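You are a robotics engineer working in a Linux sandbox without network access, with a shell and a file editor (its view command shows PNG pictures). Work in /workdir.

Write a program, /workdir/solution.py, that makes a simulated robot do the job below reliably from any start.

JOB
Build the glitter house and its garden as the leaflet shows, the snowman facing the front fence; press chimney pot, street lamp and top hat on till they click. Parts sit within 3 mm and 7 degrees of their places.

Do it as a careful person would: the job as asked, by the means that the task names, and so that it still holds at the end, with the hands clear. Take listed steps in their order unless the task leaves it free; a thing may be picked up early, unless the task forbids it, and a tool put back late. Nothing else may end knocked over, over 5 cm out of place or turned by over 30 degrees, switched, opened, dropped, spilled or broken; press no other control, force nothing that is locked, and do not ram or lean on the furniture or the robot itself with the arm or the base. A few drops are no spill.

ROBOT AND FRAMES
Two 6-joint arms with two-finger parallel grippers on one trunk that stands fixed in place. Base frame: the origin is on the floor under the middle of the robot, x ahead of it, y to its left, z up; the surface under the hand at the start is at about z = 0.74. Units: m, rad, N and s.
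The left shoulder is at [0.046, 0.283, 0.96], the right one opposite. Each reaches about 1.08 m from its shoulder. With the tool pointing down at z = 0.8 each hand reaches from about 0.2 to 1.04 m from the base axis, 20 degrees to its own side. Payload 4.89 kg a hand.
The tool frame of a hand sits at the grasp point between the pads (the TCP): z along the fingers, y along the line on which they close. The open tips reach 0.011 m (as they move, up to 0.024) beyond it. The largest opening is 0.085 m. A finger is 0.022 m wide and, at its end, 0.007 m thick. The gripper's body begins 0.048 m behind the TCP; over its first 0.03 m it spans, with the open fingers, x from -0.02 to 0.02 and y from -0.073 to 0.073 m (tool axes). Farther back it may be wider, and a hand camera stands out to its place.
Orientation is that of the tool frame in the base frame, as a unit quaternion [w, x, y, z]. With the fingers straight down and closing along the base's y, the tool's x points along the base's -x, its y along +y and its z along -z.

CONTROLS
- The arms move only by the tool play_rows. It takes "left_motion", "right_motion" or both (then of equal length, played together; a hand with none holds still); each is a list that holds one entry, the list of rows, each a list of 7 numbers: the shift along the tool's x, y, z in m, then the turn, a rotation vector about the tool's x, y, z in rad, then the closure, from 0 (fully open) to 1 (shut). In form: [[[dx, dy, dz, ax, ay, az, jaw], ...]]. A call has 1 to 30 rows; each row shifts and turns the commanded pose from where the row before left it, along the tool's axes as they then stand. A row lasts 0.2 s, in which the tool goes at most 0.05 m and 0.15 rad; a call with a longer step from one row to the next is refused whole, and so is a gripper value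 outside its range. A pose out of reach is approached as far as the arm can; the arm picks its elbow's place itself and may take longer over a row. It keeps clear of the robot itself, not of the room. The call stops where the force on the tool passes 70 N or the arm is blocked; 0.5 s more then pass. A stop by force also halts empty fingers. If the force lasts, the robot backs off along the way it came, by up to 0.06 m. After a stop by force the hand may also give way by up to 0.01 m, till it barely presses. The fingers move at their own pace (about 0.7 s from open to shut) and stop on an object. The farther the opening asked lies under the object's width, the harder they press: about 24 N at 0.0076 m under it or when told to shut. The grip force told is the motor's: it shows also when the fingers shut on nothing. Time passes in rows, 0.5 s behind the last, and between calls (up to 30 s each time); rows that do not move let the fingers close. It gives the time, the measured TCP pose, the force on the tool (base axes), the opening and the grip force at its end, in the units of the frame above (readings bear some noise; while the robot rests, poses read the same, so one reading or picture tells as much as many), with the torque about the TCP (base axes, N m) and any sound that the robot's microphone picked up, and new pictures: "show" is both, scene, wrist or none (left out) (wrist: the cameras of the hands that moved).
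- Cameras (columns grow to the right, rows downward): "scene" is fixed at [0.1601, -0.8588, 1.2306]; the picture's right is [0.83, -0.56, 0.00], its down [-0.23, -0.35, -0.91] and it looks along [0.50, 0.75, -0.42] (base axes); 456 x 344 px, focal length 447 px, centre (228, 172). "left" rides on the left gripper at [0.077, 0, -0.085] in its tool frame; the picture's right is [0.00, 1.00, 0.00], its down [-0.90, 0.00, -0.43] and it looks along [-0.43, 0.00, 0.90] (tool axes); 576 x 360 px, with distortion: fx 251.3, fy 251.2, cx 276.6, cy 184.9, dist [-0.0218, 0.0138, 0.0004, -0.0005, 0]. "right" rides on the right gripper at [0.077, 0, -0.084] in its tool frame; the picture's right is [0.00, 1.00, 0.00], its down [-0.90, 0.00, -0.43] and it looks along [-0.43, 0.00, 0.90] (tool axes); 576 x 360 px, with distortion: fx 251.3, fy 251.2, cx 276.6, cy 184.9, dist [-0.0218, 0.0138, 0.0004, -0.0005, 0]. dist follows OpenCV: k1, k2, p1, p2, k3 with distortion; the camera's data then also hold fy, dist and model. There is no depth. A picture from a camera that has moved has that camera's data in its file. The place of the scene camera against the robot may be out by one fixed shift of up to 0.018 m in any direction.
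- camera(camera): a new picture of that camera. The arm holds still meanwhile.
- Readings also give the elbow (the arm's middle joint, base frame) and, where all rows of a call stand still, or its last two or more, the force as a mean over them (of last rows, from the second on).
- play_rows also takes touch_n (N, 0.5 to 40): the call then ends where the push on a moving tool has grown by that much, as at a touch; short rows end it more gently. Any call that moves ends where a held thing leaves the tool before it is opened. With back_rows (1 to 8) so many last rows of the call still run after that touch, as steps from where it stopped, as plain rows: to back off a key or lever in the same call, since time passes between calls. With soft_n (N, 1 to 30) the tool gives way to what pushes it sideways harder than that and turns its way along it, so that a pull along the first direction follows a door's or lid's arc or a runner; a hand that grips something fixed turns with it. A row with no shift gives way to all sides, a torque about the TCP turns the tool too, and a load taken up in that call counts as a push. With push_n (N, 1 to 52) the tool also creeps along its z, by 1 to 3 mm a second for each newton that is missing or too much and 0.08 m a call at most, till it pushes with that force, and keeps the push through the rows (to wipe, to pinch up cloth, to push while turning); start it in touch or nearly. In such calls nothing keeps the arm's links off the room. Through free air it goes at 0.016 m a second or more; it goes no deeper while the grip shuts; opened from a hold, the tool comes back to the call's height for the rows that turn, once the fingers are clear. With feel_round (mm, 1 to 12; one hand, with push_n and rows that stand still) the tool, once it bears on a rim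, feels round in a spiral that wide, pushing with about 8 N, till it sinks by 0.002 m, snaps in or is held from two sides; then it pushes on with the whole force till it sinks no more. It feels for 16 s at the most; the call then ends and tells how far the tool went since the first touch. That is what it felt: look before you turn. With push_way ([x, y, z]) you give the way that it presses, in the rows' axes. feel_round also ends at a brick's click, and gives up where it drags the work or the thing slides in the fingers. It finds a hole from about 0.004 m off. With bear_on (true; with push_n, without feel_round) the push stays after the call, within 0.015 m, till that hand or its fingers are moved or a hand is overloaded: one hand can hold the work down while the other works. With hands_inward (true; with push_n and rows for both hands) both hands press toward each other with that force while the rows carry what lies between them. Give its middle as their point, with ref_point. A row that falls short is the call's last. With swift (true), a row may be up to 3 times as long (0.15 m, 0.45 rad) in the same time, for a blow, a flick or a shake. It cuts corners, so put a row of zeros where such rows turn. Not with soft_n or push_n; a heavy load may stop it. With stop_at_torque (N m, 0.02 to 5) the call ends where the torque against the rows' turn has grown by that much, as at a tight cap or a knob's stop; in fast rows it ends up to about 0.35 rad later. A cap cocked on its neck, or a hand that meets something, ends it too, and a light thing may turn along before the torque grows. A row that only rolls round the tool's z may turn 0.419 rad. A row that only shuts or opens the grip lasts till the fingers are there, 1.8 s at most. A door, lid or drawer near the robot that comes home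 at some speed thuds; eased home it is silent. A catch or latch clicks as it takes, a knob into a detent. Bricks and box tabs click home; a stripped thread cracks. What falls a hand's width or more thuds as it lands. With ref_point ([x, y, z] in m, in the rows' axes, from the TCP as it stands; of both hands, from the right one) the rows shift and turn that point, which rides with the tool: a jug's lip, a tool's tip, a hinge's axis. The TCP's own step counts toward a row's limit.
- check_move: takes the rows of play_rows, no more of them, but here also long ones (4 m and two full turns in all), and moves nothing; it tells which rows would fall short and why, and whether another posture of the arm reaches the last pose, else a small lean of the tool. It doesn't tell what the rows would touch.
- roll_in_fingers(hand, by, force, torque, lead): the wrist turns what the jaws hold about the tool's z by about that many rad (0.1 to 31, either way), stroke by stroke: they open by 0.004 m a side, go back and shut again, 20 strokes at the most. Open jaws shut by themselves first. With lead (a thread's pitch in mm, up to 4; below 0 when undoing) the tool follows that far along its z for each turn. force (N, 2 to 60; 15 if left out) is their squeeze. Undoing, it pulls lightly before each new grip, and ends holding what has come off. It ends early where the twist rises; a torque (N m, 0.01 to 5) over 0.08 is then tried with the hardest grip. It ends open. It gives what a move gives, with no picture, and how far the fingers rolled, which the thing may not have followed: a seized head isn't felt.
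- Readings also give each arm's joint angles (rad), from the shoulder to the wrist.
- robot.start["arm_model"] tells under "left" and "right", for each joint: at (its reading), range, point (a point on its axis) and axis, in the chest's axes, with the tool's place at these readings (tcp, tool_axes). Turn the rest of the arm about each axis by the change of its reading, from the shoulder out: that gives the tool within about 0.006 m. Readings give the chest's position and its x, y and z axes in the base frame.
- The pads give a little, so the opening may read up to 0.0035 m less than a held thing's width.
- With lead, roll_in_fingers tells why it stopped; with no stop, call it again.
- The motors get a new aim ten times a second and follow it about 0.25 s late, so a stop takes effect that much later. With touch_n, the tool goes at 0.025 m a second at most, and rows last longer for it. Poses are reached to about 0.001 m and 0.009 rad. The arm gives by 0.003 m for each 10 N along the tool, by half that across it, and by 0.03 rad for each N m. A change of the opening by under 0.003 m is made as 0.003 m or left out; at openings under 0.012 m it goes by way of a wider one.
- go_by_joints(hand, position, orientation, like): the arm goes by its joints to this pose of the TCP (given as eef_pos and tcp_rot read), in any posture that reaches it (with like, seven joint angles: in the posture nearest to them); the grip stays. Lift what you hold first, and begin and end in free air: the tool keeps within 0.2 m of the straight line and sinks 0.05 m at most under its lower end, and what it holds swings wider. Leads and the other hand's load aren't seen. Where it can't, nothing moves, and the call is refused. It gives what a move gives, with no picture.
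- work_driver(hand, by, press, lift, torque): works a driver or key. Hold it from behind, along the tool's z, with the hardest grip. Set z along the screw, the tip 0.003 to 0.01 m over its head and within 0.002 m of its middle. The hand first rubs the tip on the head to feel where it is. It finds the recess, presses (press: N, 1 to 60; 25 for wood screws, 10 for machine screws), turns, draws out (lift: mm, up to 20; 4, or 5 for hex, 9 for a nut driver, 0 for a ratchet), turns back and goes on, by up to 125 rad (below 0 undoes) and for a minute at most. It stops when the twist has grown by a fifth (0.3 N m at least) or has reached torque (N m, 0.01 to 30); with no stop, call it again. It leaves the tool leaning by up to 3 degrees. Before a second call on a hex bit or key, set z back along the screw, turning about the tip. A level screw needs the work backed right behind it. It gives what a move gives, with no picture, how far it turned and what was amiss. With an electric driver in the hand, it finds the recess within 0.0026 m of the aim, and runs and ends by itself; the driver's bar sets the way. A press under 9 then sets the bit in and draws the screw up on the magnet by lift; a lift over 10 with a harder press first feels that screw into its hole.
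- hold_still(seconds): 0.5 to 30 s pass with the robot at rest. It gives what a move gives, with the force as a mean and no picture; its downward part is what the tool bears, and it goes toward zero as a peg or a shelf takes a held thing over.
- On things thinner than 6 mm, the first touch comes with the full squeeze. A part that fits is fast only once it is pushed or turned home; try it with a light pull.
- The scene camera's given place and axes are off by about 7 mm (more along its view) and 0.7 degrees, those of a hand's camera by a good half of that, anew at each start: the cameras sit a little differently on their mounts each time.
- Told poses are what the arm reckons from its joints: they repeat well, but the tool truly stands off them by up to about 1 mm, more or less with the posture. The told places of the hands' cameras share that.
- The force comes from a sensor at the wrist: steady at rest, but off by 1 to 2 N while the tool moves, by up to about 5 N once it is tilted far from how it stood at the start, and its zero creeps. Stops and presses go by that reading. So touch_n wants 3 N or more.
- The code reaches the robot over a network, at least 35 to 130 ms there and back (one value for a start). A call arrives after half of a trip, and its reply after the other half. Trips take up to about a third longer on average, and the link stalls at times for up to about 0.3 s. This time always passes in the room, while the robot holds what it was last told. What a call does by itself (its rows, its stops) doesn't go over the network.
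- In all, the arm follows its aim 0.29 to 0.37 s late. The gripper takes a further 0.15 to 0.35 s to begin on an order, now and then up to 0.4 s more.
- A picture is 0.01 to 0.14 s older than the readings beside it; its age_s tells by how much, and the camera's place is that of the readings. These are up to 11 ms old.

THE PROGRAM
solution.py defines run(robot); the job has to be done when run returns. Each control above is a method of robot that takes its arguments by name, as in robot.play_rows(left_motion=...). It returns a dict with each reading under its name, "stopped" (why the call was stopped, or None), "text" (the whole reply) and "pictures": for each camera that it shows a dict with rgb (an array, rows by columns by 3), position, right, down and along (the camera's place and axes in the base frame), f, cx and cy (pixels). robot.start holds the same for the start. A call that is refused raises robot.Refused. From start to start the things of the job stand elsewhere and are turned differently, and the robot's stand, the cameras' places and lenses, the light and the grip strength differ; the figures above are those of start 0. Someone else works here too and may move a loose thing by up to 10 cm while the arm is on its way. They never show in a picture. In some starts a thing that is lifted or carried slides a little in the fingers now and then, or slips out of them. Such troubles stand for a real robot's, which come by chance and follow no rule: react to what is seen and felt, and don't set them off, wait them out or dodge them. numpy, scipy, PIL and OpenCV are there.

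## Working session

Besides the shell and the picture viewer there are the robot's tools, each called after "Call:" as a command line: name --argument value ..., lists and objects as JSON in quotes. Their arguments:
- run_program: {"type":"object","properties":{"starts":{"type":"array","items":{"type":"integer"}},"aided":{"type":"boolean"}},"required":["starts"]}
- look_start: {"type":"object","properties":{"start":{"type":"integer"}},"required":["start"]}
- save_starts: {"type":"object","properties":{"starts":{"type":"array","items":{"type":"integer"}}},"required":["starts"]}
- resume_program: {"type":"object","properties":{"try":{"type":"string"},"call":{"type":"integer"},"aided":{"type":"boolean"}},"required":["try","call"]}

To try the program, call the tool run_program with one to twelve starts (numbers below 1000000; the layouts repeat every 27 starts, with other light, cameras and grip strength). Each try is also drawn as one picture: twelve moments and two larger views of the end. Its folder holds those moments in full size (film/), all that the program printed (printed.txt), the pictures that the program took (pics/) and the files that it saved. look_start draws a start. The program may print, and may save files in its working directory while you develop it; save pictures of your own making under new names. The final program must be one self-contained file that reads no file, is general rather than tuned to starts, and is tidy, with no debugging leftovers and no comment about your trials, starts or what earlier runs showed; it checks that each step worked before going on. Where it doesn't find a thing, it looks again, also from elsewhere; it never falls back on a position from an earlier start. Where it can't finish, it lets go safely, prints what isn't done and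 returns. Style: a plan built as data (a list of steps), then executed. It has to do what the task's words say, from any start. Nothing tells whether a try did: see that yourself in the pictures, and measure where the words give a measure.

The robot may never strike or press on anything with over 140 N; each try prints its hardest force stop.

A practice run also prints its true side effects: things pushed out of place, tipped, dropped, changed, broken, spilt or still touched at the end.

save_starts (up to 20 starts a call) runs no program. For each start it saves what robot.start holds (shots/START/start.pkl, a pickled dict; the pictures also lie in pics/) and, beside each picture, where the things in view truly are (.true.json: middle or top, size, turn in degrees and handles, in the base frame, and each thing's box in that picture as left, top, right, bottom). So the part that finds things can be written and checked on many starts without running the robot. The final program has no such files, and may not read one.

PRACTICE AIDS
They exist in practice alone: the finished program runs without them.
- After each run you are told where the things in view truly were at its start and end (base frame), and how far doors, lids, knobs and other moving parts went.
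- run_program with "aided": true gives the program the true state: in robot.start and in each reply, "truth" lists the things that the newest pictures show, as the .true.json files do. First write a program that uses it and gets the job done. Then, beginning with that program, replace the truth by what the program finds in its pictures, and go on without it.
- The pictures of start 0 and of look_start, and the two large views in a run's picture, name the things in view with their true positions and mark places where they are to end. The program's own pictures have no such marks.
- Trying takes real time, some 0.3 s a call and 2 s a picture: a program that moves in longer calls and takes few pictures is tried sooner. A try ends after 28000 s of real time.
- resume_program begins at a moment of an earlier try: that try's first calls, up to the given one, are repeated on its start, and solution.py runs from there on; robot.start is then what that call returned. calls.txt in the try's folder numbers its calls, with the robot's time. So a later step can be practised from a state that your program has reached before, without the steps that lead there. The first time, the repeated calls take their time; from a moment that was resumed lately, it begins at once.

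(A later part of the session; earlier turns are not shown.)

Call:
run_program --starts '[2057,51,52,53,54,55,56,57,58,59,60,61]'

```text
start 2057: the program ran to its end; ended at 2159 s after 915 calls; force stops 0; side effects: none; picture: runs/044_start2057/film.png
truly, at the start (base frame, m): side wall middle [0.736, 0.355, 0.778], turned -90.0 degrees; side wall middle [0.666, 0.355, 0.778], turned -90.0 degrees; back gable middle [0.736, 0.262, 0.798], turned -90.0 degrees; door gable middle [0.666, 0.262, 0.798], turned -90.0 degrees; garden gate middle [0.596, 0.262, 0.772], turned -90.0 degrees; picket fence middle [0.596, 0.355, 0.769], turned -90.0 degrees; picket fence middle [0.596, 0.44, 0.769], turned -90.0 degrees; picket fence middle [0.666, 0.44, 0.769], turned -90.0 degrees; picket fence middle [0.736, 0.44, 0.769], turned -90.0 degrees; small glitter tree middle [0.666, -0.28, 0.777], turned -90.0 degrees; small glitter tree middle [0.538, -0.237, 0.777], turned -73.0 degrees; tall glitter tree middle [0.625, -0.353, 0.783], turned 48.0 degrees; battery tea light middle [0.566, -0.153, 0.769], turned -54.0 degrees; glitter roof middle [0.708, -0.172, 0.788], turned -90.0 degrees; snowman middle [0.601, -0.21, 0.778], turned -90.0 degrees; chimney pot middle [0.638, -0.217, 0.757], turned 23.0 degrees
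truly, at the end (base frame, m): side wall middle [0.702, 0.055, 0.782], turned 180.0 degrees; back gable middle [0.732, 0.089, 0.802], turned -90.0 degrees; door gable middle [0.672, 0.089, 0.802], turned -90.0 degrees; garden gate middle [0.598, 0.089, 0.776], turned -90.0 degrees; picket fence middle [0.598, -0.023, 0.773], turned -90.0 degrees; picket fence middle [0.598, 0.143, 0.773], turned -90.0 degrees; picket fence middle [0.598, 0.035, 0.773], turned -90.0 degrees; picket fence middle [0.634, -0.068, 0.773], turned 180.0 degrees; small glitter tree middle [0.726, -0.051, 0.781], turned -49.0 degrees; small glitter tree middle [0.658, 0.156, 0.781], turned -128.0 degrees; tall glitter tree middle [0.726, 0.009, 0.787], turned 138.0 degrees; glitter roof middle [0.702, 0.089, 0.842], turned 90.0 degrees; snowman middle [0.658, -0.017, 0.782], turned -91.0 degrees; chimney pot middle [0.702, 0.089, 0.882], turned 25.0 degrees; street lamp middle [0.634, 0.045, 0.799], turned 156.0 degrees; top hat middle [0.658, -0.017, 0.813], turned -68.0 degrees
left wall: the part left the left hand
middle fence: the part left the left hand
left fence: the part left the left hand
The house and its garden are built.

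start 51: the program ran to its end; ended at 1662 s after 732 calls; force stops 0; side effects: none; picture: runs/044_start51/film.png
truly, at the start (base frame, m): side wall middle [0.686, 0.355, 0.778], turned -90.0 degrees; side wall middle [0.616, 0.355, 0.778], turned -90.0 degrees; back gable middle [0.686, 0.262, 0.798], turned -90.0 degrees; door gable middle [0.616, 0.262, 0.798], turned -90.0 degrees; garden gate middle [0.546, 0.262, 0.772], turned -90.0 degrees; picket fence middle [0.546, 0.355, 0.769], turned -90.0 degrees; picket fence middle [0.546, 0.44, 0.769], turned -90.0 degrees; picket fence middle [0.616, 0.44, 0.769], turned -90.0 degrees; picket fence middle [0.686, 0.44, 0.769], turned -90.0 degrees; small glitter tree middle [0.616, -0.28, 0.777], turned -90.0 degrees; small glitter tree middle [0.595, -0.343, 0.777], turned -179.0 degrees; tall glitter tree middle [0.686, -0.28, 0.783], turned -90.0 degrees; battery tea light middle [0.566, -0.158, 0.769], turned 106.0 degrees; glitter roof middle [0.658, -0.172, 0.788], turned -90.0 degrees; snowman middle [0.551, -0.21, 0.778], turned -90.0 degrees; chimney pot middle [0.5, -0.265, 0.757], turned 116.0 degrees
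truly, at the end (base frame, m): side wall middle [0.651, 0.056, 0.782], turned 180.0 degrees; side wall middle [0.651, 0.125, 0.782], turned 0.0 degrees; back gable middle [0.681, 0.09, 0.802], turned -90.0 degrees; door gable middle [0.621, 0.09, 0.802], turned -90.0 degrees; garden gate middle [0.547, 0.091, 0.776], turned -90.0 degrees; picket fence middle [0.547, -0.022, 0.773], turned 90.0 degrees; picket fence middle [0.547, 0.145, 0.773], turned -90.0 degrees; picket fence middle [0.547, 0.037, 0.773], turned 90.0 degrees; picket fence middle [0.583, -0.067, 0.773], turned 180.0 degrees; small glitter tree middle [0.675, -0.05, 0.781], turned -41.0 degrees; small glitter tree middle [0.608, 0.156, 0.781], turned 129.0 degrees; tall glitter tree middle [0.675, 0.01, 0.787], turned -3.0 degrees; glitter roof middle [0.652, 0.09, 0.842], turned -90.0 degrees; snowman middle [0.607, -0.016, 0.782], turned -93.0 degrees; chimney pot middle [0.652, 0.09, 0.882], turned 153.0 degrees; street lamp middle [0.583, 0.046, 0.799], turned 161.0 degrees
gate: the part left the left hand
The house and its garden are built.

start 52: the program ran to its end; ended at 1498 s after 679 calls; force stops 0; side effects: none; picture: runs/044_start52/film.png
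truly, at the start (base frame, m): side wall middle [0.686, 0.355, 0.778], turned -90.0 degrees; side wall middle [0.616, 0.355, 0.778], turned -90.0 degrees; back gable middle [0.686, 0.262, 0.798], turned -90.0 degrees; door gable middle [0.616, 0.262, 0.798], turned -90.0 degrees; garden gate middle [0.546, 0.262, 0.772], turned -90.0 degrees; picket fence middle [0.546, 0.355, 0.769], turned -90.0 degrees; picket fence middle [0.546, 0.44, 0.769], turned -90.0 degrees; picket fence middle [0.616, 0.44, 0.769], turned -90.0 degrees; picket fence middle [0.686, 0.44, 0.769], turned -90.0 degrees; small glitter tree middle [0.482, -0.357, 0.777], turned -179.0 degrees; small glitter tree middle [0.638, -0.369, 0.777], turned 120.0 degrees; tall glitter tree middle [0.686, -0.28, 0.783], turned -90.0 degrees; battery tea light middle [0.551, -0.142, 0.769], turned -90.0 degrees; glitter roof middle [0.658, -0.172, 0.788], turned -90.0 degrees; snowman middle [0.555, -0.228, 0.778], turned -1.0 degrees; chimney pot middle [0.649, -0.322, 0.757], turned -173.0 degrees
truly, at the end (base frame, m): side wall middle [0.652, 0.055, 0.782], turned 180.0 degrees; back gable middle [0.682, 0.09, 0.802], turned -90.0 degrees; door gable middle [0.622, 0.09, 0.802], turned -90.0 degrees; garden gate middle [0.548, 0.089, 0.776], turned -90.0 degrees; picket fence middle [0.548, -0.024, 0.773], turned -90.0 degrees; picket fence middle [0.548, 0.144, 0.773], turned -90.0 degrees; picket fence middle [0.548, 0.035, 0.773], turned 90.0 degrees; picket fence middle [0.584, -0.067, 0.773], turned 180.0 degrees; small glitter tree middle [0.676, -0.051, 0.781], turned -129.0 degrees; small glitter tree middle [0.607, 0.156, 0.781], turned 58.0 degrees; tall glitter tree middle [0.675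, 0.009, 0.787], turned 3.0 degrees; glitter roof middle [0.652, 0.09, 0.842], turned -90.0 degrees; snowman middle [0.608, -0.017, 0.782], turned -90.0 degrees; chimney pot middle [0.652, 0.09, 0.882], turned 106.0 degrees; street lamp middle [0.584, 0.045, 0.799], turned -176.0 degrees; top hat middle [0.608, -0.017, 0.813], turned 107.0 degrees
The house and its garden are built.

start 53: the program ran to its end; ended at 1593 s after 684 calls; force stops 0; side effects: none; picture: runs/044_start53/film.png
truly, at the start (base frame, m): side wall middle [0.636, 0.255, 0.778], turned -90.0 degrees; side wall middle [0.566, 0.255, 0.778], turned -90.0 degrees; back gable middle [0.636, 0.162, 0.798], turned -90.0 degrees; door gable middle [0.566, 0.162, 0.798], turned -90.0 degrees; garden gate middle [0.496, 0.162, 0.772], turned -90.0 degrees; picket fence middle [0.496, 0.255, 0.769], turned -90.0 degrees; picket fence middle [0.496, 0.34, 0.769], turned -90.0 degrees; picket fence middle [0.566, 0.34, 0.769], turned -90.0 degrees; picket fence middle [0.636, 0.34, 0.769], turned -90.0 degrees; small glitter tree middle [0.621, -0.431, 0.777], turned -45.0 degrees; small glitter tree middle [0.499, -0.38, 0.777], turned -90.0 degrees; tall glitter tree middle [0.431, -0.474, 0.783], turned -51.0 degrees; battery tea light middle [0.524, -0.254, 0.769], turned 165.0 degrees; glitter roof middle [0.608, -0.272, 0.788], turned -90.0 degrees; snowman middle [0.499, -0.331, 0.778], turned 134.0 degrees; chimney pot middle [0.452, -0.34, 0.757], turned 25.0 degrees
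truly, at the end (base frame, m): side wall middle [0.601, -0.045, 0.782], turned 180.0 degrees; back gable middle [0.631, -0.011, 0.802], turned -90.0 degrees; door gable middle [0.571, -0.01, 0.802], turned -90.0 degrees; garden gate middle [0.497, -0.01, 0.776], turned 91.0 degrees; picket fence middle [0.497, -0.123, 0.773], turned 90.0 degrees; picket fence middle [0.498, 0.044, 0.773], turned -90.0 degrees; picket fence middle [0.497, -0.064, 0.773], turned -90.0 degrees; picket fence middle [0.533, -0.167, 0.773], turned 180.0 degrees; small glitter tree middle [0.625, -0.151, 0.781], turned 0.0 degrees; small glitter tree middle [0.557, 0.055, 0.781], turned 163.0 degrees; tall glitter tree middle [0.625, -0.09, 0.787], turned 42.0 degrees; glitter roof middle [0.601, -0.01, 0.842], turned 90.0 degrees; snowman middle [0.557, -0.116, 0.782], turned -92.0 degrees; chimney pot middle [0.601, -0.01, 0.882], turned 24.0 degrees; street lamp middle [0.533, -0.054, 0.799], turned -172.0 degrees; top hat middle [0.557, -0.116, 0.813], turned 33.0 degrees
The house and its garden are built.

start 54: the program ran to its end; ended at 1052 s after 338 calls; force stops 0; side effects: none; picture: runs/044_start54/film.png
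truly, at the start (base frame, m): side wall middle [0.736, 0.205, 0.778], turned -90.0 degrees; side wall middle [0.666, 0.205, 0.778], turned -90.0 degrees; back gable middle [0.736, 0.112, 0.798], turned -90.0 degrees; door gable middle [0.666, 0.112, 0.798], turned -90.0 degrees; garden gate middle [0.596, 0.112, 0.772], turned -90.0 degrees; picket fence middle [0.596, 0.205, 0.769], turned -90.0 degrees; picket fence middle [0.596, 0.29, 0.769], turned -90.0 degrees; picket fence middle [0.666, 0.29, 0.769], turned -90.0 degrees; picket fence middle [0.736, 0.29, 0.769], turned -90.0 degrees; small glitter tree middle [0.534, -0.44, 0.777], turned -29.0 degrees; small glitter tree middle [0.733, -0.536, 0.768], turned -26.0 degrees; tall glitter tree middle [0.792, -0.415, 0.767], turned -75.0 degrees; battery tea light middle [0.604, -0.28, 0.769], turned 149.0 degrees; glitter roof middle [0.708, -0.322, 0.788], turned -90.0 degrees; snowman middle [0.601, -0.36, 0.778], turned -90.0 degrees; chimney pot middle [0.773, -0.374, 0.748], turned 173.0 degrees
truly, at the end (base frame, m): side wall middle [0.633, -0.447, 0.761], turned -179.0 degrees; side wall middle [0.666, 0.205, 0.778], turned -90.0 degrees; back gable middle [0.736, 0.112, 0.798], turned -90.0 degrees; door gable middle [0.666, 0.112, 0.798], turned -90.0 degrees; garden gate middle [0.596, 0.112, 0.772], turned -90.0 degrees; picket fence middle [0.596, 0.205, 0.769], turned -90.0 degrees; picket fence middle [0.596, 0.29, 0.769], turned -90.0 degrees; picket fence middle [0.666, 0.29, 0.769], turned -90.0 degrees; picket fence middle [0.736, 0.29, 0.769], turned -90.0 degrees; small glitter tree middle [0.534, -0.44, 0.777], turned -29.0 degrees; small glitter tree middle [0.733, -0.536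, 0.768], turned -26.0 degrees; tall glitter tree middle [0.792, -0.415, 0.767], turned -75.0 degrees; battery tea light middle [0.7, -0.061, 0.773], turned 147.0 degrees; glitter roof middle [0.708, -0.322, 0.788], turned -90.0 degrees; snowman middle [0.601, -0.36, 0.778], turned -90.0 degrees; chimney pot middle [0.773, -0.374, 0.748], turned 173.0 degrees
right wall: the part left the left hand
right wall: the left hand cannot reach its goal
Stopped: the right wall would not go into its place
Not done: right wall, left wall, door gable, back gable, roof, chimney pot, tall tree, back tree, left tree, street lamp, snowman, top hat, gate, right fence, middle fence, left fence, side fence

start 55: the program ran to its end; ended at 1731 s after 764 calls; force stops 0; side effects: none; picture: runs/044_start55/film.png
truly, at the start (base frame, m): side wall middle [0.636, 0.355, 0.778], turned -90.0 degrees; side wall middle [0.566, 0.355, 0.778], turned -90.0 degrees; back gable middle [0.636, 0.262, 0.798], turned -90.0 degrees; door gable middle [0.566, 0.262, 0.798], turned -90.0 degrees; garden gate middle [0.496, 0.262, 0.772], turned -90.0 degrees; picket fence middle [0.496, 0.355, 0.769], turned -90.0 degrees; picket fence middle [0.496, 0.44, 0.769], turned -90.0 degrees; picket fence middle [0.566, 0.44, 0.769], turned -90.0 degrees; picket fence middle [0.636, 0.44, 0.769], turned -90.0 degrees; small glitter tree middle [0.433, -0.303, 0.777], turned -97.0 degrees; small glitter tree middle [0.459, -0.459, 0.754], turned -147.0 degrees; tall glitter tree middle [0.632, -0.333, 0.783], turned -142.0 degrees; battery tea light middle [0.474, -0.154, 0.769], turned -100.0 degrees; glitter roof middle [0.608, -0.172, 0.788], turned -90.0 degrees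; snowman middle [0.501, -0.21, 0.778], turned -90.0 degrees; chimney pot middle [0.441, -0.262, 0.757], turned -30.0 degrees
truly, at the end (base frame, m): side wall middle [0.6, 0.056, 0.782], turned -180.0 degrees; back gable middle [0.63, 0.09, 0.802], turned -90.0 degrees; door gable middle [0.57, 0.09, 0.802], turned -90.0 degrees; garden gate middle [0.496, 0.09, 0.776], turned 90.0 degrees; picket fence middle [0.496, -0.023, 0.773], turned -90.0 degrees; picket fence middle [0.496, 0.144, 0.773], turned 90.0 degrees; picket fence middle [0.496, 0.036, 0.773], turned 90.0 degrees; picket fence middle [0.532, -0.067, 0.773], turned 180.0 degrees; small glitter tree middle [0.624, -0.05, 0.781], turned -58.0 degrees; small glitter tree middle [0.556, 0.156, 0.781], turned -122.0 degrees; tall glitter tree middle [0.625, 0.01, 0.787], turned -52.0 degrees; glitter roof middle [0.6, 0.09, 0.842], turned 90.0 degrees; snowman middle [0.557, -0.016, 0.782], turned -90.0 degrees; chimney pot middle [0.6, 0.09, 0.882], turned -113.0 degrees; street lamp middle [0.532, 0.046, 0.799], turned -168.0 degrees; top hat middle [0.557, -0.016, 0.813], turned 61.0 degrees
left fence: the part left the left hand
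The house and its garden are built.

start 56: the program ran to its end; ended at 2008 s after 748 calls; force stops 0; side effects: none; picture: runs/044_start56/film.png
truly, at the start (base frame, m): side wall middle [0.736, 0.405, 0.778], turned -90.0 degrees; side wall middle [0.666, 0.405, 0.778], turned -90.0 degrees; back gable middle [0.736, 0.312, 0.798], turned -90.0 degrees; door gable middle [0.666, 0.312, 0.798], turned -90.0 degrees; garden gate middle [0.596, 0.312, 0.772], turned -90.0 degrees; picket fence middle [0.596, 0.405, 0.769], turned -90.0 degrees; picket fence middle [0.596, 0.49, 0.769], turned -90.0 degrees; picket fence middle [0.666, 0.49, 0.769], turned -90.0 degrees; picket fence middle [0.736, 0.49, 0.769], turned -90.0 degrees; small glitter tree middle [0.666, -0.23, 0.777], turned -90.0 degrees; small glitter tree middle [0.552, -0.277, 0.777], turned -95.0 degrees; tall glitter tree middle [0.736, -0.23, 0.783], turned -90.0 degrees; battery tea light middle [0.575, -0.066, 0.769], turned -179.0 degrees; glitter roof middle [0.708, -0.122, 0.788], turned -90.0 degrees; snowman middle [0.601, -0.16, 0.778], turned -90.0 degrees; chimney pot middle [0.549, -0.162, 0.757], turned -26.0 degrees
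truly, at the end (base frame, m): side wall middle [0.701, 0.106, 0.782], turned -180.0 degrees; back gable middle [0.731, 0.14, 0.802], turned -90.0 degrees; door gable middle [0.671, 0.14, 0.802], turned -90.0 degrees; garden gate middle [0.597, 0.14, 0.776], turned 90.0 degrees; picket fence middle [0.597, 0.027, 0.773], turned -90.0 degrees; picket fence middle [0.597, 0.194, 0.773], turned -90.0 degrees; picket fence middle [0.597, 0.086, 0.773], turned 90.0 degrees; picket fence middle [0.633, -0.017, 0.773], turned 0.0 degrees; small glitter tree middle [0.657, 0.206, 0.781], turned -149.0 degrees; small glitter tree middle [0.725, 0.0, 0.781], turned -53.0 degrees; tall glitter tree middle [0.725, 0.06, 0.787], turned 2.0 degrees; glitter roof middle [0.701, 0.14, 0.842], turned 90.0 degrees; snowman middle [0.657, 0.034, 0.782], turned -89.0 degrees; street lamp middle [0.633, 0.096, 0.799], turned 152.0 degrees; top hat middle [0.657, 0.034, 0.813], turned -19.0 degrees; half-made scrapbook page middle [0.64, -0.595, 0.74], its own corners [[0.556, -0.53, 0.74], [0.574, -0.679, 0.74], [0.723, -0.661, 0.74], [0.705, -0.512, 0.74]], 100% lying open
left fence: the part left the left hand
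The house and its garden are built.

start 57: the program ran to its end; ended at 1605 s after 701 calls; force stops 0; side effects: none; picture: runs/044_start57/film.png
truly, at the start (base frame, m): side wall middle [0.686, 0.255, 0.778], turned -90.0 degrees; side wall middle [0.616, 0.255, 0.778], turned -90.0 degrees; back gable middle [0.686, 0.162, 0.798], turned -90.0 degrees; door gable middle [0.616, 0.162, 0.798], turned -90.0 degrees; garden gate middle [0.546, 0.162, 0.772], turned -90.0 degrees; picket fence middle [0.546, 0.255, 0.769], turned -90.0 degrees; picket fence middle [0.546, 0.34, 0.769], turned -90.0 degrees; picket fence middle [0.616, 0.34, 0.769], turned -90.0 degrees; picket fence middle [0.686, 0.34, 0.769], turned -90.0 degrees; small glitter tree middle [0.488, -0.363, 0.777], turned -31.0 degrees; small glitter tree middle [0.482, -0.262, 0.777], turned -134.0 degrees; tall glitter tree middle [0.706, -0.431, 0.783], turned 59.0 degrees; battery tea light middle [0.557, -0.222, 0.769], turned -123.0 degrees; glitter roof middle [0.658, -0.272, 0.788], turned -90.0 degrees; snowman middle [0.551, -0.31, 0.778], turned -90.0 degrees; chimney pot middle [0.628, -0.519, 0.748], turned 3.0 degrees
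truly, at the end (base frame, m): side wall middle [0.651, -0.045, 0.782], turned 180.0 degrees; back gable middle [0.681, -0.011, 0.802], turned -90.0 degrees; door gable middle [0.621, -0.011, 0.802], turned -90.0 degrees; garden gate middle [0.547, -0.01, 0.776], turned 90.0 degrees; picket fence middle [0.547, -0.123, 0.773], turned -90.0 degrees; picket fence middle [0.547, 0.044, 0.773], turned 90.0 degrees; picket fence middle [0.547, -0.065, 0.773], turned 90.0 degrees; picket fence middle [0.583, -0.167, 0.773], turned 180.0 degrees; small glitter tree middle [0.607, 0.056, 0.781], turned -94.0 degrees; small glitter tree middle [0.675, -0.15, 0.781], turned -88.0 degrees; tall glitter tree middle [0.675, -0.091, 0.787], turned 149.0 degrees; glitter roof middle [0.652, -0.011, 0.842], turned 90.0 degrees; snowman middle [0.607, -0.116, 0.782], turned -91.0 degrees; chimney pot middle [0.652, -0.011, 0.882], turned -76.0 degrees; street lamp middle [0.583, -0.054, 0.799], turned -167.0 degrees; top hat middle [0.607, -0.116, 0.813], turned -173.0 degrees
The house and its garden are built.

start 58: the program ran to its end; ended at 1536 s after 658 calls; force stops 0; side effects: none; picture: runs/044_start58/film.png
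truly, at the start (base frame, m): side wall middle [0.736, 0.255, 0.778], turned -90.0 degrees; side wall middle [0.666, 0.255, 0.778], turned -90.0 degrees; back gable middle [0.736, 0.162, 0.798], turned -90.0 degrees; door gable middle [0.666, 0.162, 0.798], turned -90.0 degrees; garden gate middle [0.596, 0.162, 0.772], turned -90.0 degrees; picket fence middle [0.596, 0.255, 0.769], turned -90.0 degrees; picket fence middle [0.596, 0.34, 0.769], turned -90.0 degrees; picket fence middle [0.666, 0.34, 0.769], turned -90.0 degrees; picket fence middle [0.736, 0.34, 0.769], turned -90.0 degrees; small glitter tree middle [0.666, -0.38, 0.777], turned -90.0 degrees; small glitter tree middle [0.581, -0.489, 0.768], turned 86.0 degrees; tall glitter tree middle [0.73, -0.486, 0.774], turned 38.0 degrees; battery tea light middle [0.582, -0.245, 0.769], turned 141.0 degrees; glitter roof middle [0.702, -0.266, 0.788], turned -73.0 degrees; snowman middle [0.601, -0.31, 0.778], turned -90.0 degrees; chimney pot middle [0.534, -0.175, 0.757], turned 29.0 degrees
truly, at the end (base frame, m): side wall middle [0.701, -0.045, 0.782], turned 0.0 degrees; back gable middle [0.731, -0.011, 0.802], turned -90.0 degrees; door gable middle [0.671, -0.011, 0.802], turned -90.0 degrees; garden gate middle [0.597, -0.011, 0.776], turned 90.0 degrees; picket fence middle [0.597, -0.124, 0.773], turned 91.0 degrees; picket fence middle [0.597, -0.065, 0.773], turned 90.0 degrees; picket fence middle [0.597, 0.043, 0.773], turned 90.0 degrees; picket fence middle [0.633, -0.168, 0.773], turned -180.0 degrees; small glitter tree middle [0.725, -0.151, 0.781], turned -35.0 degrees; small glitter tree middle [0.657, 0.055, 0.781], turned 30.0 degrees; tall glitter tree middle [0.725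, -0.091, 0.787], turned -170.0 degrees; glitter roof middle [0.701, -0.011, 0.842], turned 90.0 degrees; snowman middle [0.657, -0.117, 0.782], turned -92.0 degrees; chimney pot middle [0.701, -0.011, 0.882], turned 32.0 degrees; street lamp middle [0.633, -0.055, 0.799], turned -152.0 degrees; top hat middle [0.657, -0.117, 0.813], turned 98.0 degrees
The house and its garden are built.

start 59: the program ran to its end; ended at 1540 s after 668 calls; force stops 0; side effects: none; picture: runs/044_start59/film.png
truly, at the start (base frame, m): side wall middle [0.736, 0.355, 0.778], turned -90.0 degrees; side wall middle [0.666, 0.355, 0.778], turned -90.0 degrees; back gable middle [0.736, 0.262, 0.798], turned -90.0 degrees; door gable middle [0.666, 0.262, 0.798], turned -90.0 degrees; garden gate middle [0.596, 0.262, 0.772], turned -90.0 degrees; picket fence middle [0.596, 0.355, 0.769], turned -90.0 degrees; picket fence middle [0.596, 0.44, 0.769], turned -90.0 degrees; picket fence middle [0.666, 0.44, 0.769], turned -90.0 degrees; picket fence middle [0.736, 0.44, 0.769], turned -90.0 degrees; small glitter tree middle [0.666, -0.28, 0.777], turned -90.0 degrees; small glitter tree middle [0.538, -0.237, 0.777], turned -73.0 degrees; tall glitter tree middle [0.625, -0.353, 0.783], turned 48.0 degrees; battery tea light middle [0.566, -0.153, 0.769], turned -54.0 degrees; glitter roof middle [0.708, -0.172, 0.788], turned -90.0 degrees; snowman middle [0.601, -0.21, 0.778], turned -90.0 degrees; chimney pot middle [0.638, -0.217, 0.757], turned 23.0 degrees
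truly, at the end (base frame, m): side wall middle [0.701, 0.054, 0.782], turned 180.0 degrees; back gable middle [0.731, 0.089, 0.802], turned -90.0 degrees; door gable middle [0.671, 0.089, 0.802], turned -90.0 degrees; garden gate middle [0.597, 0.089, 0.776], turned 90.0 degrees; picket fence middle [0.597, -0.024, 0.773], turned 90.0 degrees; picket fence middle [0.597, 0.035, 0.773], turned 90.0 degrees; picket fence middle [0.597, 0.143, 0.773], turned 90.0 degrees; picket fence middle [0.633, -0.068, 0.773], turned 180.0 degrees; small glitter tree middle [0.725, -0.051, 0.781], turned -49.0 degrees; small glitter tree middle [0.657, 0.155, 0.781], turned -135.0 degrees; tall glitter tree middle [0.725, 0.009, 0.787], turned 139.0 degrees; glitter roof middle [0.701, 0.089, 0.842], turned -90.0 degrees; snowman middle [0.658, -0.017, 0.782], turned -90.0 degrees; street lamp middle [0.633, 0.045, 0.799], turned 158.0 degrees; top hat middle [0.658, -0.017, 0.813], turned -68.0 degrees
The house and its garden are built.

start 60: the program ran to its end; ended at 1652 s after 699 calls; force stops 0; side effects: none; picture: runs/044_start60/film.png
truly, at the start (base frame, m): side wall middle [0.636, 0.255, 0.778], turned -90.0 degrees; side wall middle [0.566, 0.255, 0.778], turned -90.0 degrees; back gable middle [0.636, 0.162, 0.798], turned -90.0 degrees; door gable middle [0.566, 0.162, 0.798], turned -90.0 degrees; garden gate middle [0.496, 0.162, 0.772], turned -90.0 degrees; picket fence middle [0.496, 0.255, 0.769], turned -90.0 degrees; picket fence middle [0.496, 0.34, 0.769], turned -90.0 degrees; picket fence middle [0.566, 0.34, 0.769], turned -90.0 degrees; picket fence middle [0.636, 0.34, 0.769], turned -90.0 degrees; small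 glitter tree middle [0.531, -0.455, 0.762], turned 164.0 degrees; small glitter tree middle [0.444, -0.147, 0.777], turned 179.0 degrees; tall glitter tree middle [0.651, -0.421, 0.783], turned 154.0 degrees; battery tea light middle [0.523, -0.247, 0.769], turned 93.0 degrees; glitter roof middle [0.608, -0.272, 0.788], turned -90.0 degrees; snowman middle [0.501, -0.31, 0.778], turned -90.0 degrees; chimney pot middle [0.419, -0.274, 0.748], turned 83.0 degrees
truly, at the end (base frame, m): side wall middle [0.601, -0.045, 0.782], turned 180.0 degrees; back gable middle [0.631, -0.01, 0.802], turned -90.0 degrees; door gable middle [0.571, -0.01, 0.802], turned -90.0 degrees; garden gate middle [0.498, -0.01, 0.776], turned -90.0 degrees; picket fence middle [0.497, -0.064, 0.773], turned -90.0 degrees; picket fence middle [0.498, -0.123, 0.773], turned -90.0 degrees; picket fence middle [0.498, 0.044, 0.773], turned 90.0 degrees; picket fence middle [0.534, -0.167, 0.773], turned 180.0 degrees; small glitter tree middle [0.558, 0.056, 0.781], turned -120.0 degrees; small glitter tree middle [0.625, -0.151, 0.781], turned -131.0 degrees; tall glitter tree middle [0.626, -0.09, 0.787], turned -112.0 degrees; glitter roof middle [0.602, -0.01, 0.842], turned -90.0 degrees; snowman middle [0.557, -0.117, 0.782], turned -91.0 degrees; chimney pot middle [0.602, -0.01, 0.882], turned 76.0 degrees; street lamp middle [0.533, -0.054, 0.799], turned 136.0 degrees; top hat middle [0.557, -0.117, 0.813], turned -145.0 degrees
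The house and its garden are built.

start 61: the program ran to its end; ended at 1613 s after 676 calls; force stops 0; side effects: none; picture: runs/044_start61/film.png
truly, at the start (base frame, m): side wall middle [0.686, 0.205, 0.778], turned -90.0 degrees; side wall middle [0.616, 0.205, 0.778], turned -90.0 degrees; back gable middle [0.686, 0.112, 0.798], turned -90.0 degrees; door gable middle [0.616, 0.112, 0.798], turned -90.0 degrees; garden gate middle [0.546, 0.112, 0.772], turned -90.0 degrees; picket fence middle [0.546, 0.205, 0.769], turned -90.0 degrees; picket fence middle [0.546, 0.29, 0.769], turned -90.0 degrees; picket fence middle [0.616, 0.29, 0.769], turned -90.0 degrees; picket fence middle [0.686, 0.29, 0.769], turned -90.0 degrees; small glitter tree middle [0.498, -0.338, 0.777], turned -15.0 degrees; small glitter tree middle [0.482, -0.489, 0.777], turned 0.0 degrees; tall glitter tree middle [0.686, -0.43, 0.783], turned -90.0 degrees; battery tea light middle [0.551, -0.292, 0.769], turned -90.0 degrees; glitter roof middle [0.658, -0.322, 0.788], turned -90.0 degrees; snowman middle [0.557, -0.346, 0.778], turned -177.0 degrees; chimney pot middle [0.517, -0.438, 0.757], turned -117.0 degrees
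truly, at the end (base frame, m): side wall middle [0.65, -0.095, 0.782], turned 180.0 degrees; back gable middle [0.68, -0.06, 0.802], turned -90.0 degrees; door gable middle [0.62, -0.06, 0.802], turned -90.0 degrees; garden gate middle [0.546, -0.061, 0.776], turned -90.0 degrees; picket fence middle [0.547, -0.174, 0.773], turned -90.0 degrees; picket fence middle [0.546, -0.006, 0.773], turned 90.0 degrees; picket fence middle [0.546, -0.115, 0.773], turned 90.0 degrees; picket fence middle [0.583, -0.217, 0.773], turned -180.0 degrees; small glitter tree middle [0.606, 0.006, 0.781], turned -77.0 degrees; small glitter tree middle [0.675, -0.2, 0.781], turned 45.0 degrees; tall glitter tree middle [0.675, -0.14, 0.787], turned 1.0 degrees; glitter roof middle [0.651, -0.06, 0.842], turned 90.0 degrees; snowman middle [0.606, -0.166, 0.782], turned -91.0 degrees; chimney pot middle [0.651, -0.06, 0.882], turned -118.0 degrees; street lamp middle [0.582, -0.104, 0.799], turned 136.0 degrees; top hat middle [0.606, -0.166, 0.813], turned -94.0 degrees
The house and its garden are built.
```

```bash
cd /workdir/dev; sed -n '/== STEP right wall/,$p' ../runs/044_start54/log.txt | cut -c1-190 | head -120; cat ../src/50_hand.py
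```

```text
[79 204 411] == STEP right wall
[87 225 427] close v28 right wall 0.64 [ 75.  295.1 -13. ] t0 y-0 -
[89 225 429] move 0.3 take 0.1 lean 0 open 23 leave 0.1 lean 0 open 21 to [40.  -4.5 -9. ] t0 y90
[96 244 442] picked gap 5.0 f 23
[98 250 447]   heard thud
[98 250 447]   stopped stopped in row 12 (left hand): the held thing left the tool; the commanded pose is now the measured one
[100 252 449]   MOVEFAIL [ 6.4 52.6 -3.1] 16.03861364037038 [ 0.8  1.1 -0.8] [ 40.2  -4.5 167.4] t180 y180
[100 252 449] PRINT right wall: the part left the left hand
[108 265 463] search v32 right wall 0.73 [ 54.1 101.7   2.3] t90 y-147
[113 279 475] close v35 right wall 0.72 [ 54.5 101.7   2.6] t90 y-147 -
[115 279 489] move 3.7 take 1.3 lean 40 open 60 leave 0.3 lean 40 open 70 to [ -30.  -324.3    1. ] t90 y8
[122 300 504]   down [ 0.  -0.1 -3. ]
[124 304 512] picked gap 54.1 f 20
[128 312 523] inhand v38 side wall 0.63 moved [-0.1 -1.1  0.7] | prior - | fit -
[131 319 532]   touch [ 0.7 -1.1  3.9] [ 0.7  0.3 -0.2]
[140 337 550] close v40 right wall 0.73 [ -30.3 -325.9   -1.3] t90 y180 -
[144 337 560] move 9.5 take 0.3 lean 40 open 72 leave 4.2 lean 40 open 60 to [-30.  382.3   1. ] t90 y-172
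[147 351 565]   text ['left hand out of reach, approached as far as the arm can: row 17 (row 17: joint 3 at its end (1 is at the shoulder); short by 0.004 m and 0.105 rad)']
[148 353 567]   text ['left hand out of reach, approached as far as the arm can: row 5 (row 5: joint 3 at its end (1 is at the shoulder); short by 0.003 m and 0.052 rad)']
[149 354 568]   text ['left hand out of reach, approached as far as the arm can: row 3 (row 3: joint 3 at its end (1 is at the shoulder); short by 0.003 m and 0.052 rad)']
[149 354 568]   MOVEFAIL [-2.1 13.9 14.4] 39.58735700148125 [ 0.2  0.9 -0.2] [ -30.  -370.6   48.6] t140 y-90
[149 354 568] PRINT right wall: the left hand cannot reach its goal
[159 368 583] cal share 1.00 [-0.1 -0.1  0.1] t0 y0 [0.  1.9 7.4]
[165 383 600] close v47 right wall 0.74 [ -30.4 -325.6   -1.3] t90 y180 -
[166 383 622]   BARRED [ -21.  -379.7   18.6] t150 y-70 left hand would fall short: row 3, 4, 5, 6, 7, 8 (row 3: joint 3 at its end (1 is at the shoulder); short by 0.007 m and 0.384 rad; no
[167 383 632]   BARRED [ -21.6 -366.8   21. ] t150 y125 left hand would fall short: row 3, 4 (row 3: joint 3 at its end (1 is at the shoulder); short by 0.011 m and 0.209 rad; no clear postu
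[173 442 705]   text ['left hand out of reach, approached as far as the arm can: row 4 (row 4: joint 3 at its end (1 is at the shoulder); short by 0.004 m and 0.0 rad)']
[174 443 706] NUDGE True [ -73.4 -329.    23. ] t160 y150
[182 459 721] close v50 right wall 0.76 [ -30.4 -325.5   -1.3] t90 y180 -
[187 498 807]   text ['left hand out of reach, approached as far as the arm can: row 4 (row 4: joint 3 at its end (1 is at the shoulder); short by 0.004 m and 0.0 rad)']
[188 499 808] NUDGE True [ -73.5 -328.8   23.1] t160 y150
[196 515 824] close v53 right wall 0.74 [ -30.5 -325.5   -1.3] t90 y180 -
[201 553 916]   text ['left hand out of reach, approached as far as the arm can: row 7 (row 7: joint 3 at its end (1 is at the shoulder); short by 0.004 m and 0.0 rad)']
[201 553 916]   touch [-39.1  23.1   1.4] [1.1 2.7 1.9]
[202 554 918] NUDGE True [ -62.1 -333.    22.9] t160 y120
[210 570 937] close v56 right wall 0.76 [ -27.5 -327.7   -1.3] t90 y-180 -
[215 608 1027]   text ['left hand out of reach, approached as far as the arm can: row 7 (row 7: joint 3 at its end (1 is at the shoulder); short by 0.005 m and 0.0 rad)']
[215 608 1027]   touch [-39.8  24.    0.7] [-0.4 -0.3  1.1]
[216 609 1030] NUDGE True [ -55.7 -326.8   22.9] t160 y120
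[226 626 1051] cal share 1.00 [-0.1 -0.1 -0.1] t0 y0 [0.  1.9 7.4]
[232 640 1069] close v63 right wall 0.76 [ -27.4 -327.9   -1.3] t90 y-180 -
[237 676 1159]   text ['left hand out of reach, approached as far as the arm can: row 3 (row 3: joint 3 at its end (1 is at the shoulder); short by 0.006 m and 0.0 rad)']
[238 678 1160] NUDGE True [ -68.  -323.9   22.5] t160 y90
[246 694 1179] close v66 right wall 0.74 [ -27.5 -328.1   -1.3] t90 y-180 -
[252 736 1270]   text ['left hand out of reach, approached as far as the arm can: row 2 (row 2: joint 3 at its end (1 is at the shoulder); short by 0.004 m and 0.0 rad)']
[253 737 1271] NUDGE True [ -69.1 -323.8   23.6] t160 y-90
[261 753 1292] close v69 right wall 0.74 [ -27.3 -328.2   -1.3] t90 y-180 -
[266 791 1379]   text ['left hand out of reach, approached as far as the arm can: row 6 (row 6: joint 3 at its end (1 is at the shoulder); short by 0.005 m and 0.0 rad)']
[266 791 1379]   touch [-42.7  24.9   1. ] [-0.3  1.7  1.3]
[267 792 1382] NUDGE True [ -60.6 -331.2   23.3] t160 y120
[276 809 1399] close v72 right wall 0.77 [ -27.8 -328.5   -1.3] t90 y-179 -
[277 809 1411]   BARRED [ -26.9 -373.2   21.8] t140 y91 left hand would fall short: row 1, 2 (row 1: joint 3 at its end (1 is at the shoulder); short by 0.012 m and 0.052 rad; no clear postu
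[282 854 1501]   text ['left hand out of reach, approached as far as the arm can: row 3 (row 3: joint 3 at its end (1 is at the shoulder); short by 0.005 m and 0.0 rad)']
[283 855 1502] NUDGE True [ -74.7 -329.8   23.1] t160 y150
[293 871 1517] cal share 1.00 [-0.  -0.2 -0.1] t0 y-0 [0.  1.9 7.4]
[299 886 1533] close v79 right wall 0.75 [ -27.8 -328.4   -1.3] t90 y-179 -
[304 924 1621]   text ['left hand out of reach, approached as far as the arm can: row 3 (row 3: joint 3 at its end (1 is at the shoulder); short by 0.005 m and 0.0 rad)']
[305 925 1622] NUDGE True [ -74.3 -329.2   23.2] t160 y150
[313 941 1639] close v82 right wall 0.77 [ -27.5 -328.3   -1.4] t90 y-180 -
[319 984 1729]   text ['left hand out of reach, approached as far as the arm can: row 2 (row 2: joint 3 at its end (1 is at the shoulder); short by 0.003 m and 0.0 rad)']
[320 984 1729] NUDGE True [ -68.7 -323.8   23.7] t160 y-90
[329 1002 1747] close v85 right wall 0.73 [ -27.8 -328.3   -1.2] t90 y-179 -
[334 1042 1873]   text ['left hand out of reach, approached as far as the arm can: row 2 (row 2: joint 3 at its end (1 is at the shoulder); short by 0.005 m and 0.0 rad)']
[335 1044 1874] NUDGE True [ -81.6 -332.9   23.3] t160 y150
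[335 1044 1874] PRINT Stopped: the right wall would not go into its place
[338 1052 1882] PRINT Not done: right wall, left wall, door gable, back gable, roof, chimney pot, tall tree, back tree, left tree, street lamp, snowman, top hat, gate, right fence, middle fe
[338 1052 1882] END 288 MB


# ---------------------------------------------------------------------------- the arms

LENS = np.array([0.077, 0, -0.085])
LENS_ALONG = unit([-0.43, 0, 0.903])
LENS_DOWN = unit([-0.903, 0, -0.43])


def tool_axes(yaw, tilt=0.0):
    """The tool turned about the vertical, its fingers tilted away from its camera's side."""
    return yawed(yaw) @ pitched(-tilt) @ DOWN


def viewing(target, yaw, tilt, distance, height=-0.25):
    """The tool pose from which the camera sees the target at this height in its picture."""
    axes = tool_axes(yaw, tilt)
    return pose(target - axes @ (LENS + unit(LENS_ALONG + height * LENS_DOWN) * distance), axes)


class Arm:
    """The kinematics of one arm."""

    def __init__(self, start, side, base):
        model = start["arm_model"][side]
        chest = base @ pose(start["chest position"], np.array(start["chest axes"]).T)
        self.used = [i for i, axis in enumerate(model["axis"]) if any(axis)]
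        self.home = np.array(model["at"])[self.used]
        self.limits = np.array(model["range"])[self.used]
        self.points = carry(chest, np.array(model["point"])[self.used])
        self.axes = unit(np.array(model["axis"])[self.used] @ chest[:3, :3].T)
        self.tool = chest @ pose(model["tcp"], np.array(model["tool_axes"]).T)

    def forward(self, joints):
        """The tool's pose, and each joint's place and axis."""
        moved, points, axes = np.eye(4), [], []
        for point, axis, angle in zip(self.points, self.axes, joints - self.home):
            points.append(carry(moved, point))
            axes.append(moved[:3, :3] @ axis)
            moved = moved @ spun_about(pose(), point, axis * angle)
        return moved @ self.tool, np.array(points), np.array(axes)

    def bearing(self, place):
        """The direction of the arm's plane when the tool is at this place."""
        reach = place[:2] - self.points[0, :2]
        offset = (self.tool[:3, 3] - self.points[0]) @ self.axes[1]
        sideways = np.clip(offset / np.linalg.norm(reach), -1, 1)
        return math.atan2(reach[1], reach[0]) - math.asin(sideways)

    def angles(self, tool):
        """The tool's lean (two numbers) and its roll, counted as the wrist can reach it."""
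        lean = swing(-UP, tool[:3, 2])
        roll = heading(turn(-lean) @ tool[:3, :3] @ DOWN)
        bearing = self.bearing(tool[:3, 3] - tool[:3, 2] * 0.24)
        return np.array([lean[0], lean[1], bearing + wrapped(roll - bearing)])

    def between(self, a, b, step, turn_step=0.12):
        """Poses after a up to b, along a straight line and without wrapping the wrist."""
        first, change = self.angles(a), self.angles(b) - self.angles(a)
        way = b[:3, 3] - a[:3, 3]
        count = max(1, math.ceil(np.linalg.norm(way) / step),
                    math.ceil((np.linalg.norm(change[:2]) + abs(change[2])) / turn_step))
        poses = []
        for share in np.arange(1, count + 1) / count:
            lean_x, lean_y, roll = first + change * share
            poses.append(pose(a[:3, 3] + way * share, turn([lean_x, lean_y, 0]) @ tool_axes(roll)))
        return poses

    def solve(self, tool):
        """Whether the arm reaches the tool pose with ease."""
        joints = self.home.copy()
        stages = self.between(self.tool, tool, 0.2, 0.6)
        for goal in stages + [tool] * 4:
            now, points, axes = self.forward(joints)
            miss = np.r_[goal[:3, 3] - now[:3, 3], turn_vector(goal[:3, :3] @ now[:3, :3].T)]
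            rates = np.c_[np.cross(axes, now[:3, 3] - points), axes].T
            change = np.linalg.solve(rates.T @ rates + 1e-4 * np.eye(6), rates.T @ miss)
            joints += change / max(1.0, abs(change).max())
        inside = np.all((joints > self.limits[:, 0] + 0.12) & (joints < self.limits[:, 1] - 0.12))
        return bool(inside and abs(miss).max() < 2 * MM and abs(math.sin(joints[4])) > 0.35)


class Hand:
    """Moves one hand and keeps its latest readings."""

    def __init__(self, robot, side):
        self.robot, self.side, self.camera = robot, side, Camera()
        self.sign = 1 if side == "left" else -1
        self.base = pose()
        self.arm = Arm(robot.start, side, self.base)
        self.jaw, self.holding, self.clicked = 0.0, False, False
        self.reach, self.barred = {}, []
        self.read(robot.start)
        self.aim = self.now

    def work_in(self, frame):
        """From now on all poses are given in this frame."""
        self.base, self.aim, self.now = (inverse(frame) @ p for p in (self.base, self.aim, self.now))
        self.arm, self.reach = Arm(self.robot.start, self.side, self.base), {}

    def parking(self):
        return self.base @ pose([0.38, 0.55 * self.sign, 1.1], DOWN)

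    def read(self, reply):
        w, x, y, z = reply[self.side + "_tcp_rot"]
        axes = Rotation.from_quat([x, y, z, w]).as_matrix()
        self.now = self.base @ pose(reply[self.side + "_eef_pos"], axes)
        self.gap = reply[self.side + "_finger_gap"]
        self.force = np.array(reply[self.side + "_ft_force"])
        self.clicked |= any(sound in str(reply.get("heard")) for sound in ("snap", "click"))

    def view(self):
        picture = self.robot.camera(camera=self.side)["pictures"][self.side]
        return View(picture, self.camera, self.base, self.now, self.gap)

    def motion(self, poses):
        """The rows that take the commanded pose through the poses."""
        steps = [inverse(a) @ b for a, b in zip([self.aim, *poses], poses)]
        rows = [[float(v) for v in (*s[:3, 3], *turn_vector(s[:3, :3]), self.jaw)] for s in steps]
        return {self.side + "_motion": [rows]}

    def strain(self, tool):
        """A small cost for a wrist that is rolled far round."""
        return 0.04 * (1 + unit(tool[:2, 1]) @ [0, -1])

    def reaches(self, tool):
        key = (*np.rint(tool[:3, 3] / 0.04), *np.rint(tool[:3, :3] * 30).ravel())
        if key not in self.reach:
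            self.reach[key] = self.arm.solve(tool)
        near = (apart(tool, barred) for barred in self.barred)
        return self.reach[key] and not any(way < 0.05 and angle < 0.35 for way, angle in near)

    def confirms(self, tool):
        """Asks the robot whether the arm keeps clear of its body there, with some room to spare."""
        spare = shifted(tool, 15 * MM * unit((self.base - tool)[:3, 3]))
        poses = [*self.arm.between(self.aim, raised(spare, 0.08), 0.25, 0.6), spare]
        if "fall short" in self.robot.check_move(**self.motion(poses))["text"]:
            self.barred.append(tool)
            return False
        return True

    def play(self, poses, **options):
        """Takes the commanded pose through the poses, a row each. Returns why it stopped."""
        for first in range(0, len(poses), 30):
            batch = poses[first:first + 30]
            reply = self.robot.play_rows(**self.motion(batch), **options)
            self.read(reply)
            self.track_aim(batch, reply["stopped"], options)
            if self.holding and (reply["stopped"] or not self.pinches()):
                self.check_hold()
            if reply["stopped"]:
                return reply["stopped"]
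        return None

    def pinches(self):
        """Whether something keeps the fingers from closing as far as they were told."""
        return self.gap > (1 - self.jaw) * FULL_GAP + 1.4 * MM

    def check_hold(self):
        """Makes sure that the part is still held, if only by a narrower place than before."""
        for tighter in (0, 5 * MM):
            self.jaw = min(1.0, self.jaw + tighter / FULL_GAP)
            self.read(self.robot.play_rows(**self.motion([self.aim] * 3)))
            if self.pinches():
                return
        self.holding = False
        raise Trouble(f"the part left the {self.side} hand")

    def track_aim(self, batch, stopped, options):
        """Keeps the idea of the commanded pose in step with where the tool turns out to be."""
        way = -UP if "push_n" in options else unit(batch[-1][:3, 3] - self.aim[:3, 3])
        self.aim = batch[-1]
        if stopped or "push_n" in options:
            self.aim = shifted(self.aim, way * ((self.now - self.aim)[:3, 3] @ way))
        miss = (self.now - self.aim)[:3, 3]
        twist = turn_vector(self.now[:3, :3] @ self.aim[:3, :3].T)
        reset = "soft_n" in options or "measured" in (stopped or "")
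        if reset or np.linalg.norm(miss) > 2.5 * MM or np.linalg.norm(twist) > 1.5 * DEG:
            self.aim = self.now
        elif way.any() and not options:
            self.aim = pose(self.aim[:3, 3] + 0.25 * miss, turn(0.15 * twist) @ self.aim[:3, :3])

    def move(self, goal, step=0.04):
        """Goes to the goal in a straight line through free air."""
        for slack in (2 * MM, 2 * MM, 3.5 * MM):
            stopped = self.play(self.arm.between(self.aim, goal, step))
            if stopped:
                raise Trouble(f"the {self.side} hand was stopped: {stopped}")
            if abs(self.now - goal)[:3, 3].max() < slack and abs(self.now - goal).max() < 15 * slack:
                return
        self.barred.append(goal)
        raise Trouble(f"the {self.side} hand cannot reach its goal")

    def feel_to(self, goal, step=2 * MM, **options):
        """Goes toward the goal till it touches something. Returns whether it did."""
        return bool(self.play(self.arm.between(self.aim, goal, step), touch_n=4, **options))

    def reach_down(self, width):
        """Sinks till the fingertips will just clear the floor once they have closed to the width."""
        start = self.aim
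        growth = (tip_reach(width) - tip_reach(self.gap)) * -start[2, 2] + 0.5 * MM
        if self.feel_to(raised(start, -growth - 3.5 * MM), MM):
            self.move(raised(self.aim, growth))
        else:
            self.move(raised(start, -3 * MM))

    def lift_off(self):
        """Lifts the held part clear, giving way where it sticks in a slot."""
        top = self.now[2, 3] + 12 * MM
        for give in ({}, {"soft_n": 1.5}, {"soft_n": 1.5}):
            if give:
                self.play([self.aim] * 6, **give)
            if not self.feel_to(raised(self.aim, top - self.aim[2, 3]), **give):
                return
        raise Trouble("it is stuck")

    def push(self, force, **options):
        """Presses straight down for a moment."""
        way = [float(v) for v in -UP @ self.aim[:3, :3]]
        self.play([self.aim] * 5, push_n=force, push_way=way, **options)

    def open_to(self, gap):
        self.holding = False
        self.jaw = float(np.clip(1 - gap / FULL_GAP, 0, 1))
        self.play([self.aim])

    def travel(self, goal, relief, load=np.zeros((0, 3)), opening=None):
        """Goes to the goal: straight up as far as needed, across, and straight down."""
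        gaps = {whole_mm(self.gap), whole_mm(self.gap if opening is None else opening)}
        sagging = load - 10 * MM * UP @ goal[:3, :3]
        skin = np.vstack([load, sagging, *map(hand_skin, gaps)])
        ends = [raised(p, relief.lift([p], skin)) for p in (self.aim, goal)]
        extra = relief.lift(self.arm.between(*ends, 0.012), skin)
        first, last = (raised(p, extra) for p in ends)
        pace = 0.03 if self.holding else 0.04
        if first[2, 3] > self.aim[2, 3] + 2 * MM:
            self.move(first, step=0.012)
        if opening is not None:
            self.open_to(opening)
        if last[2, 3] > goal[2, 3] + 2 * MM:
            self.move(last, pace)
            self.move(goal, step=0.012)
        else:
            self.move(goal, pace)
```

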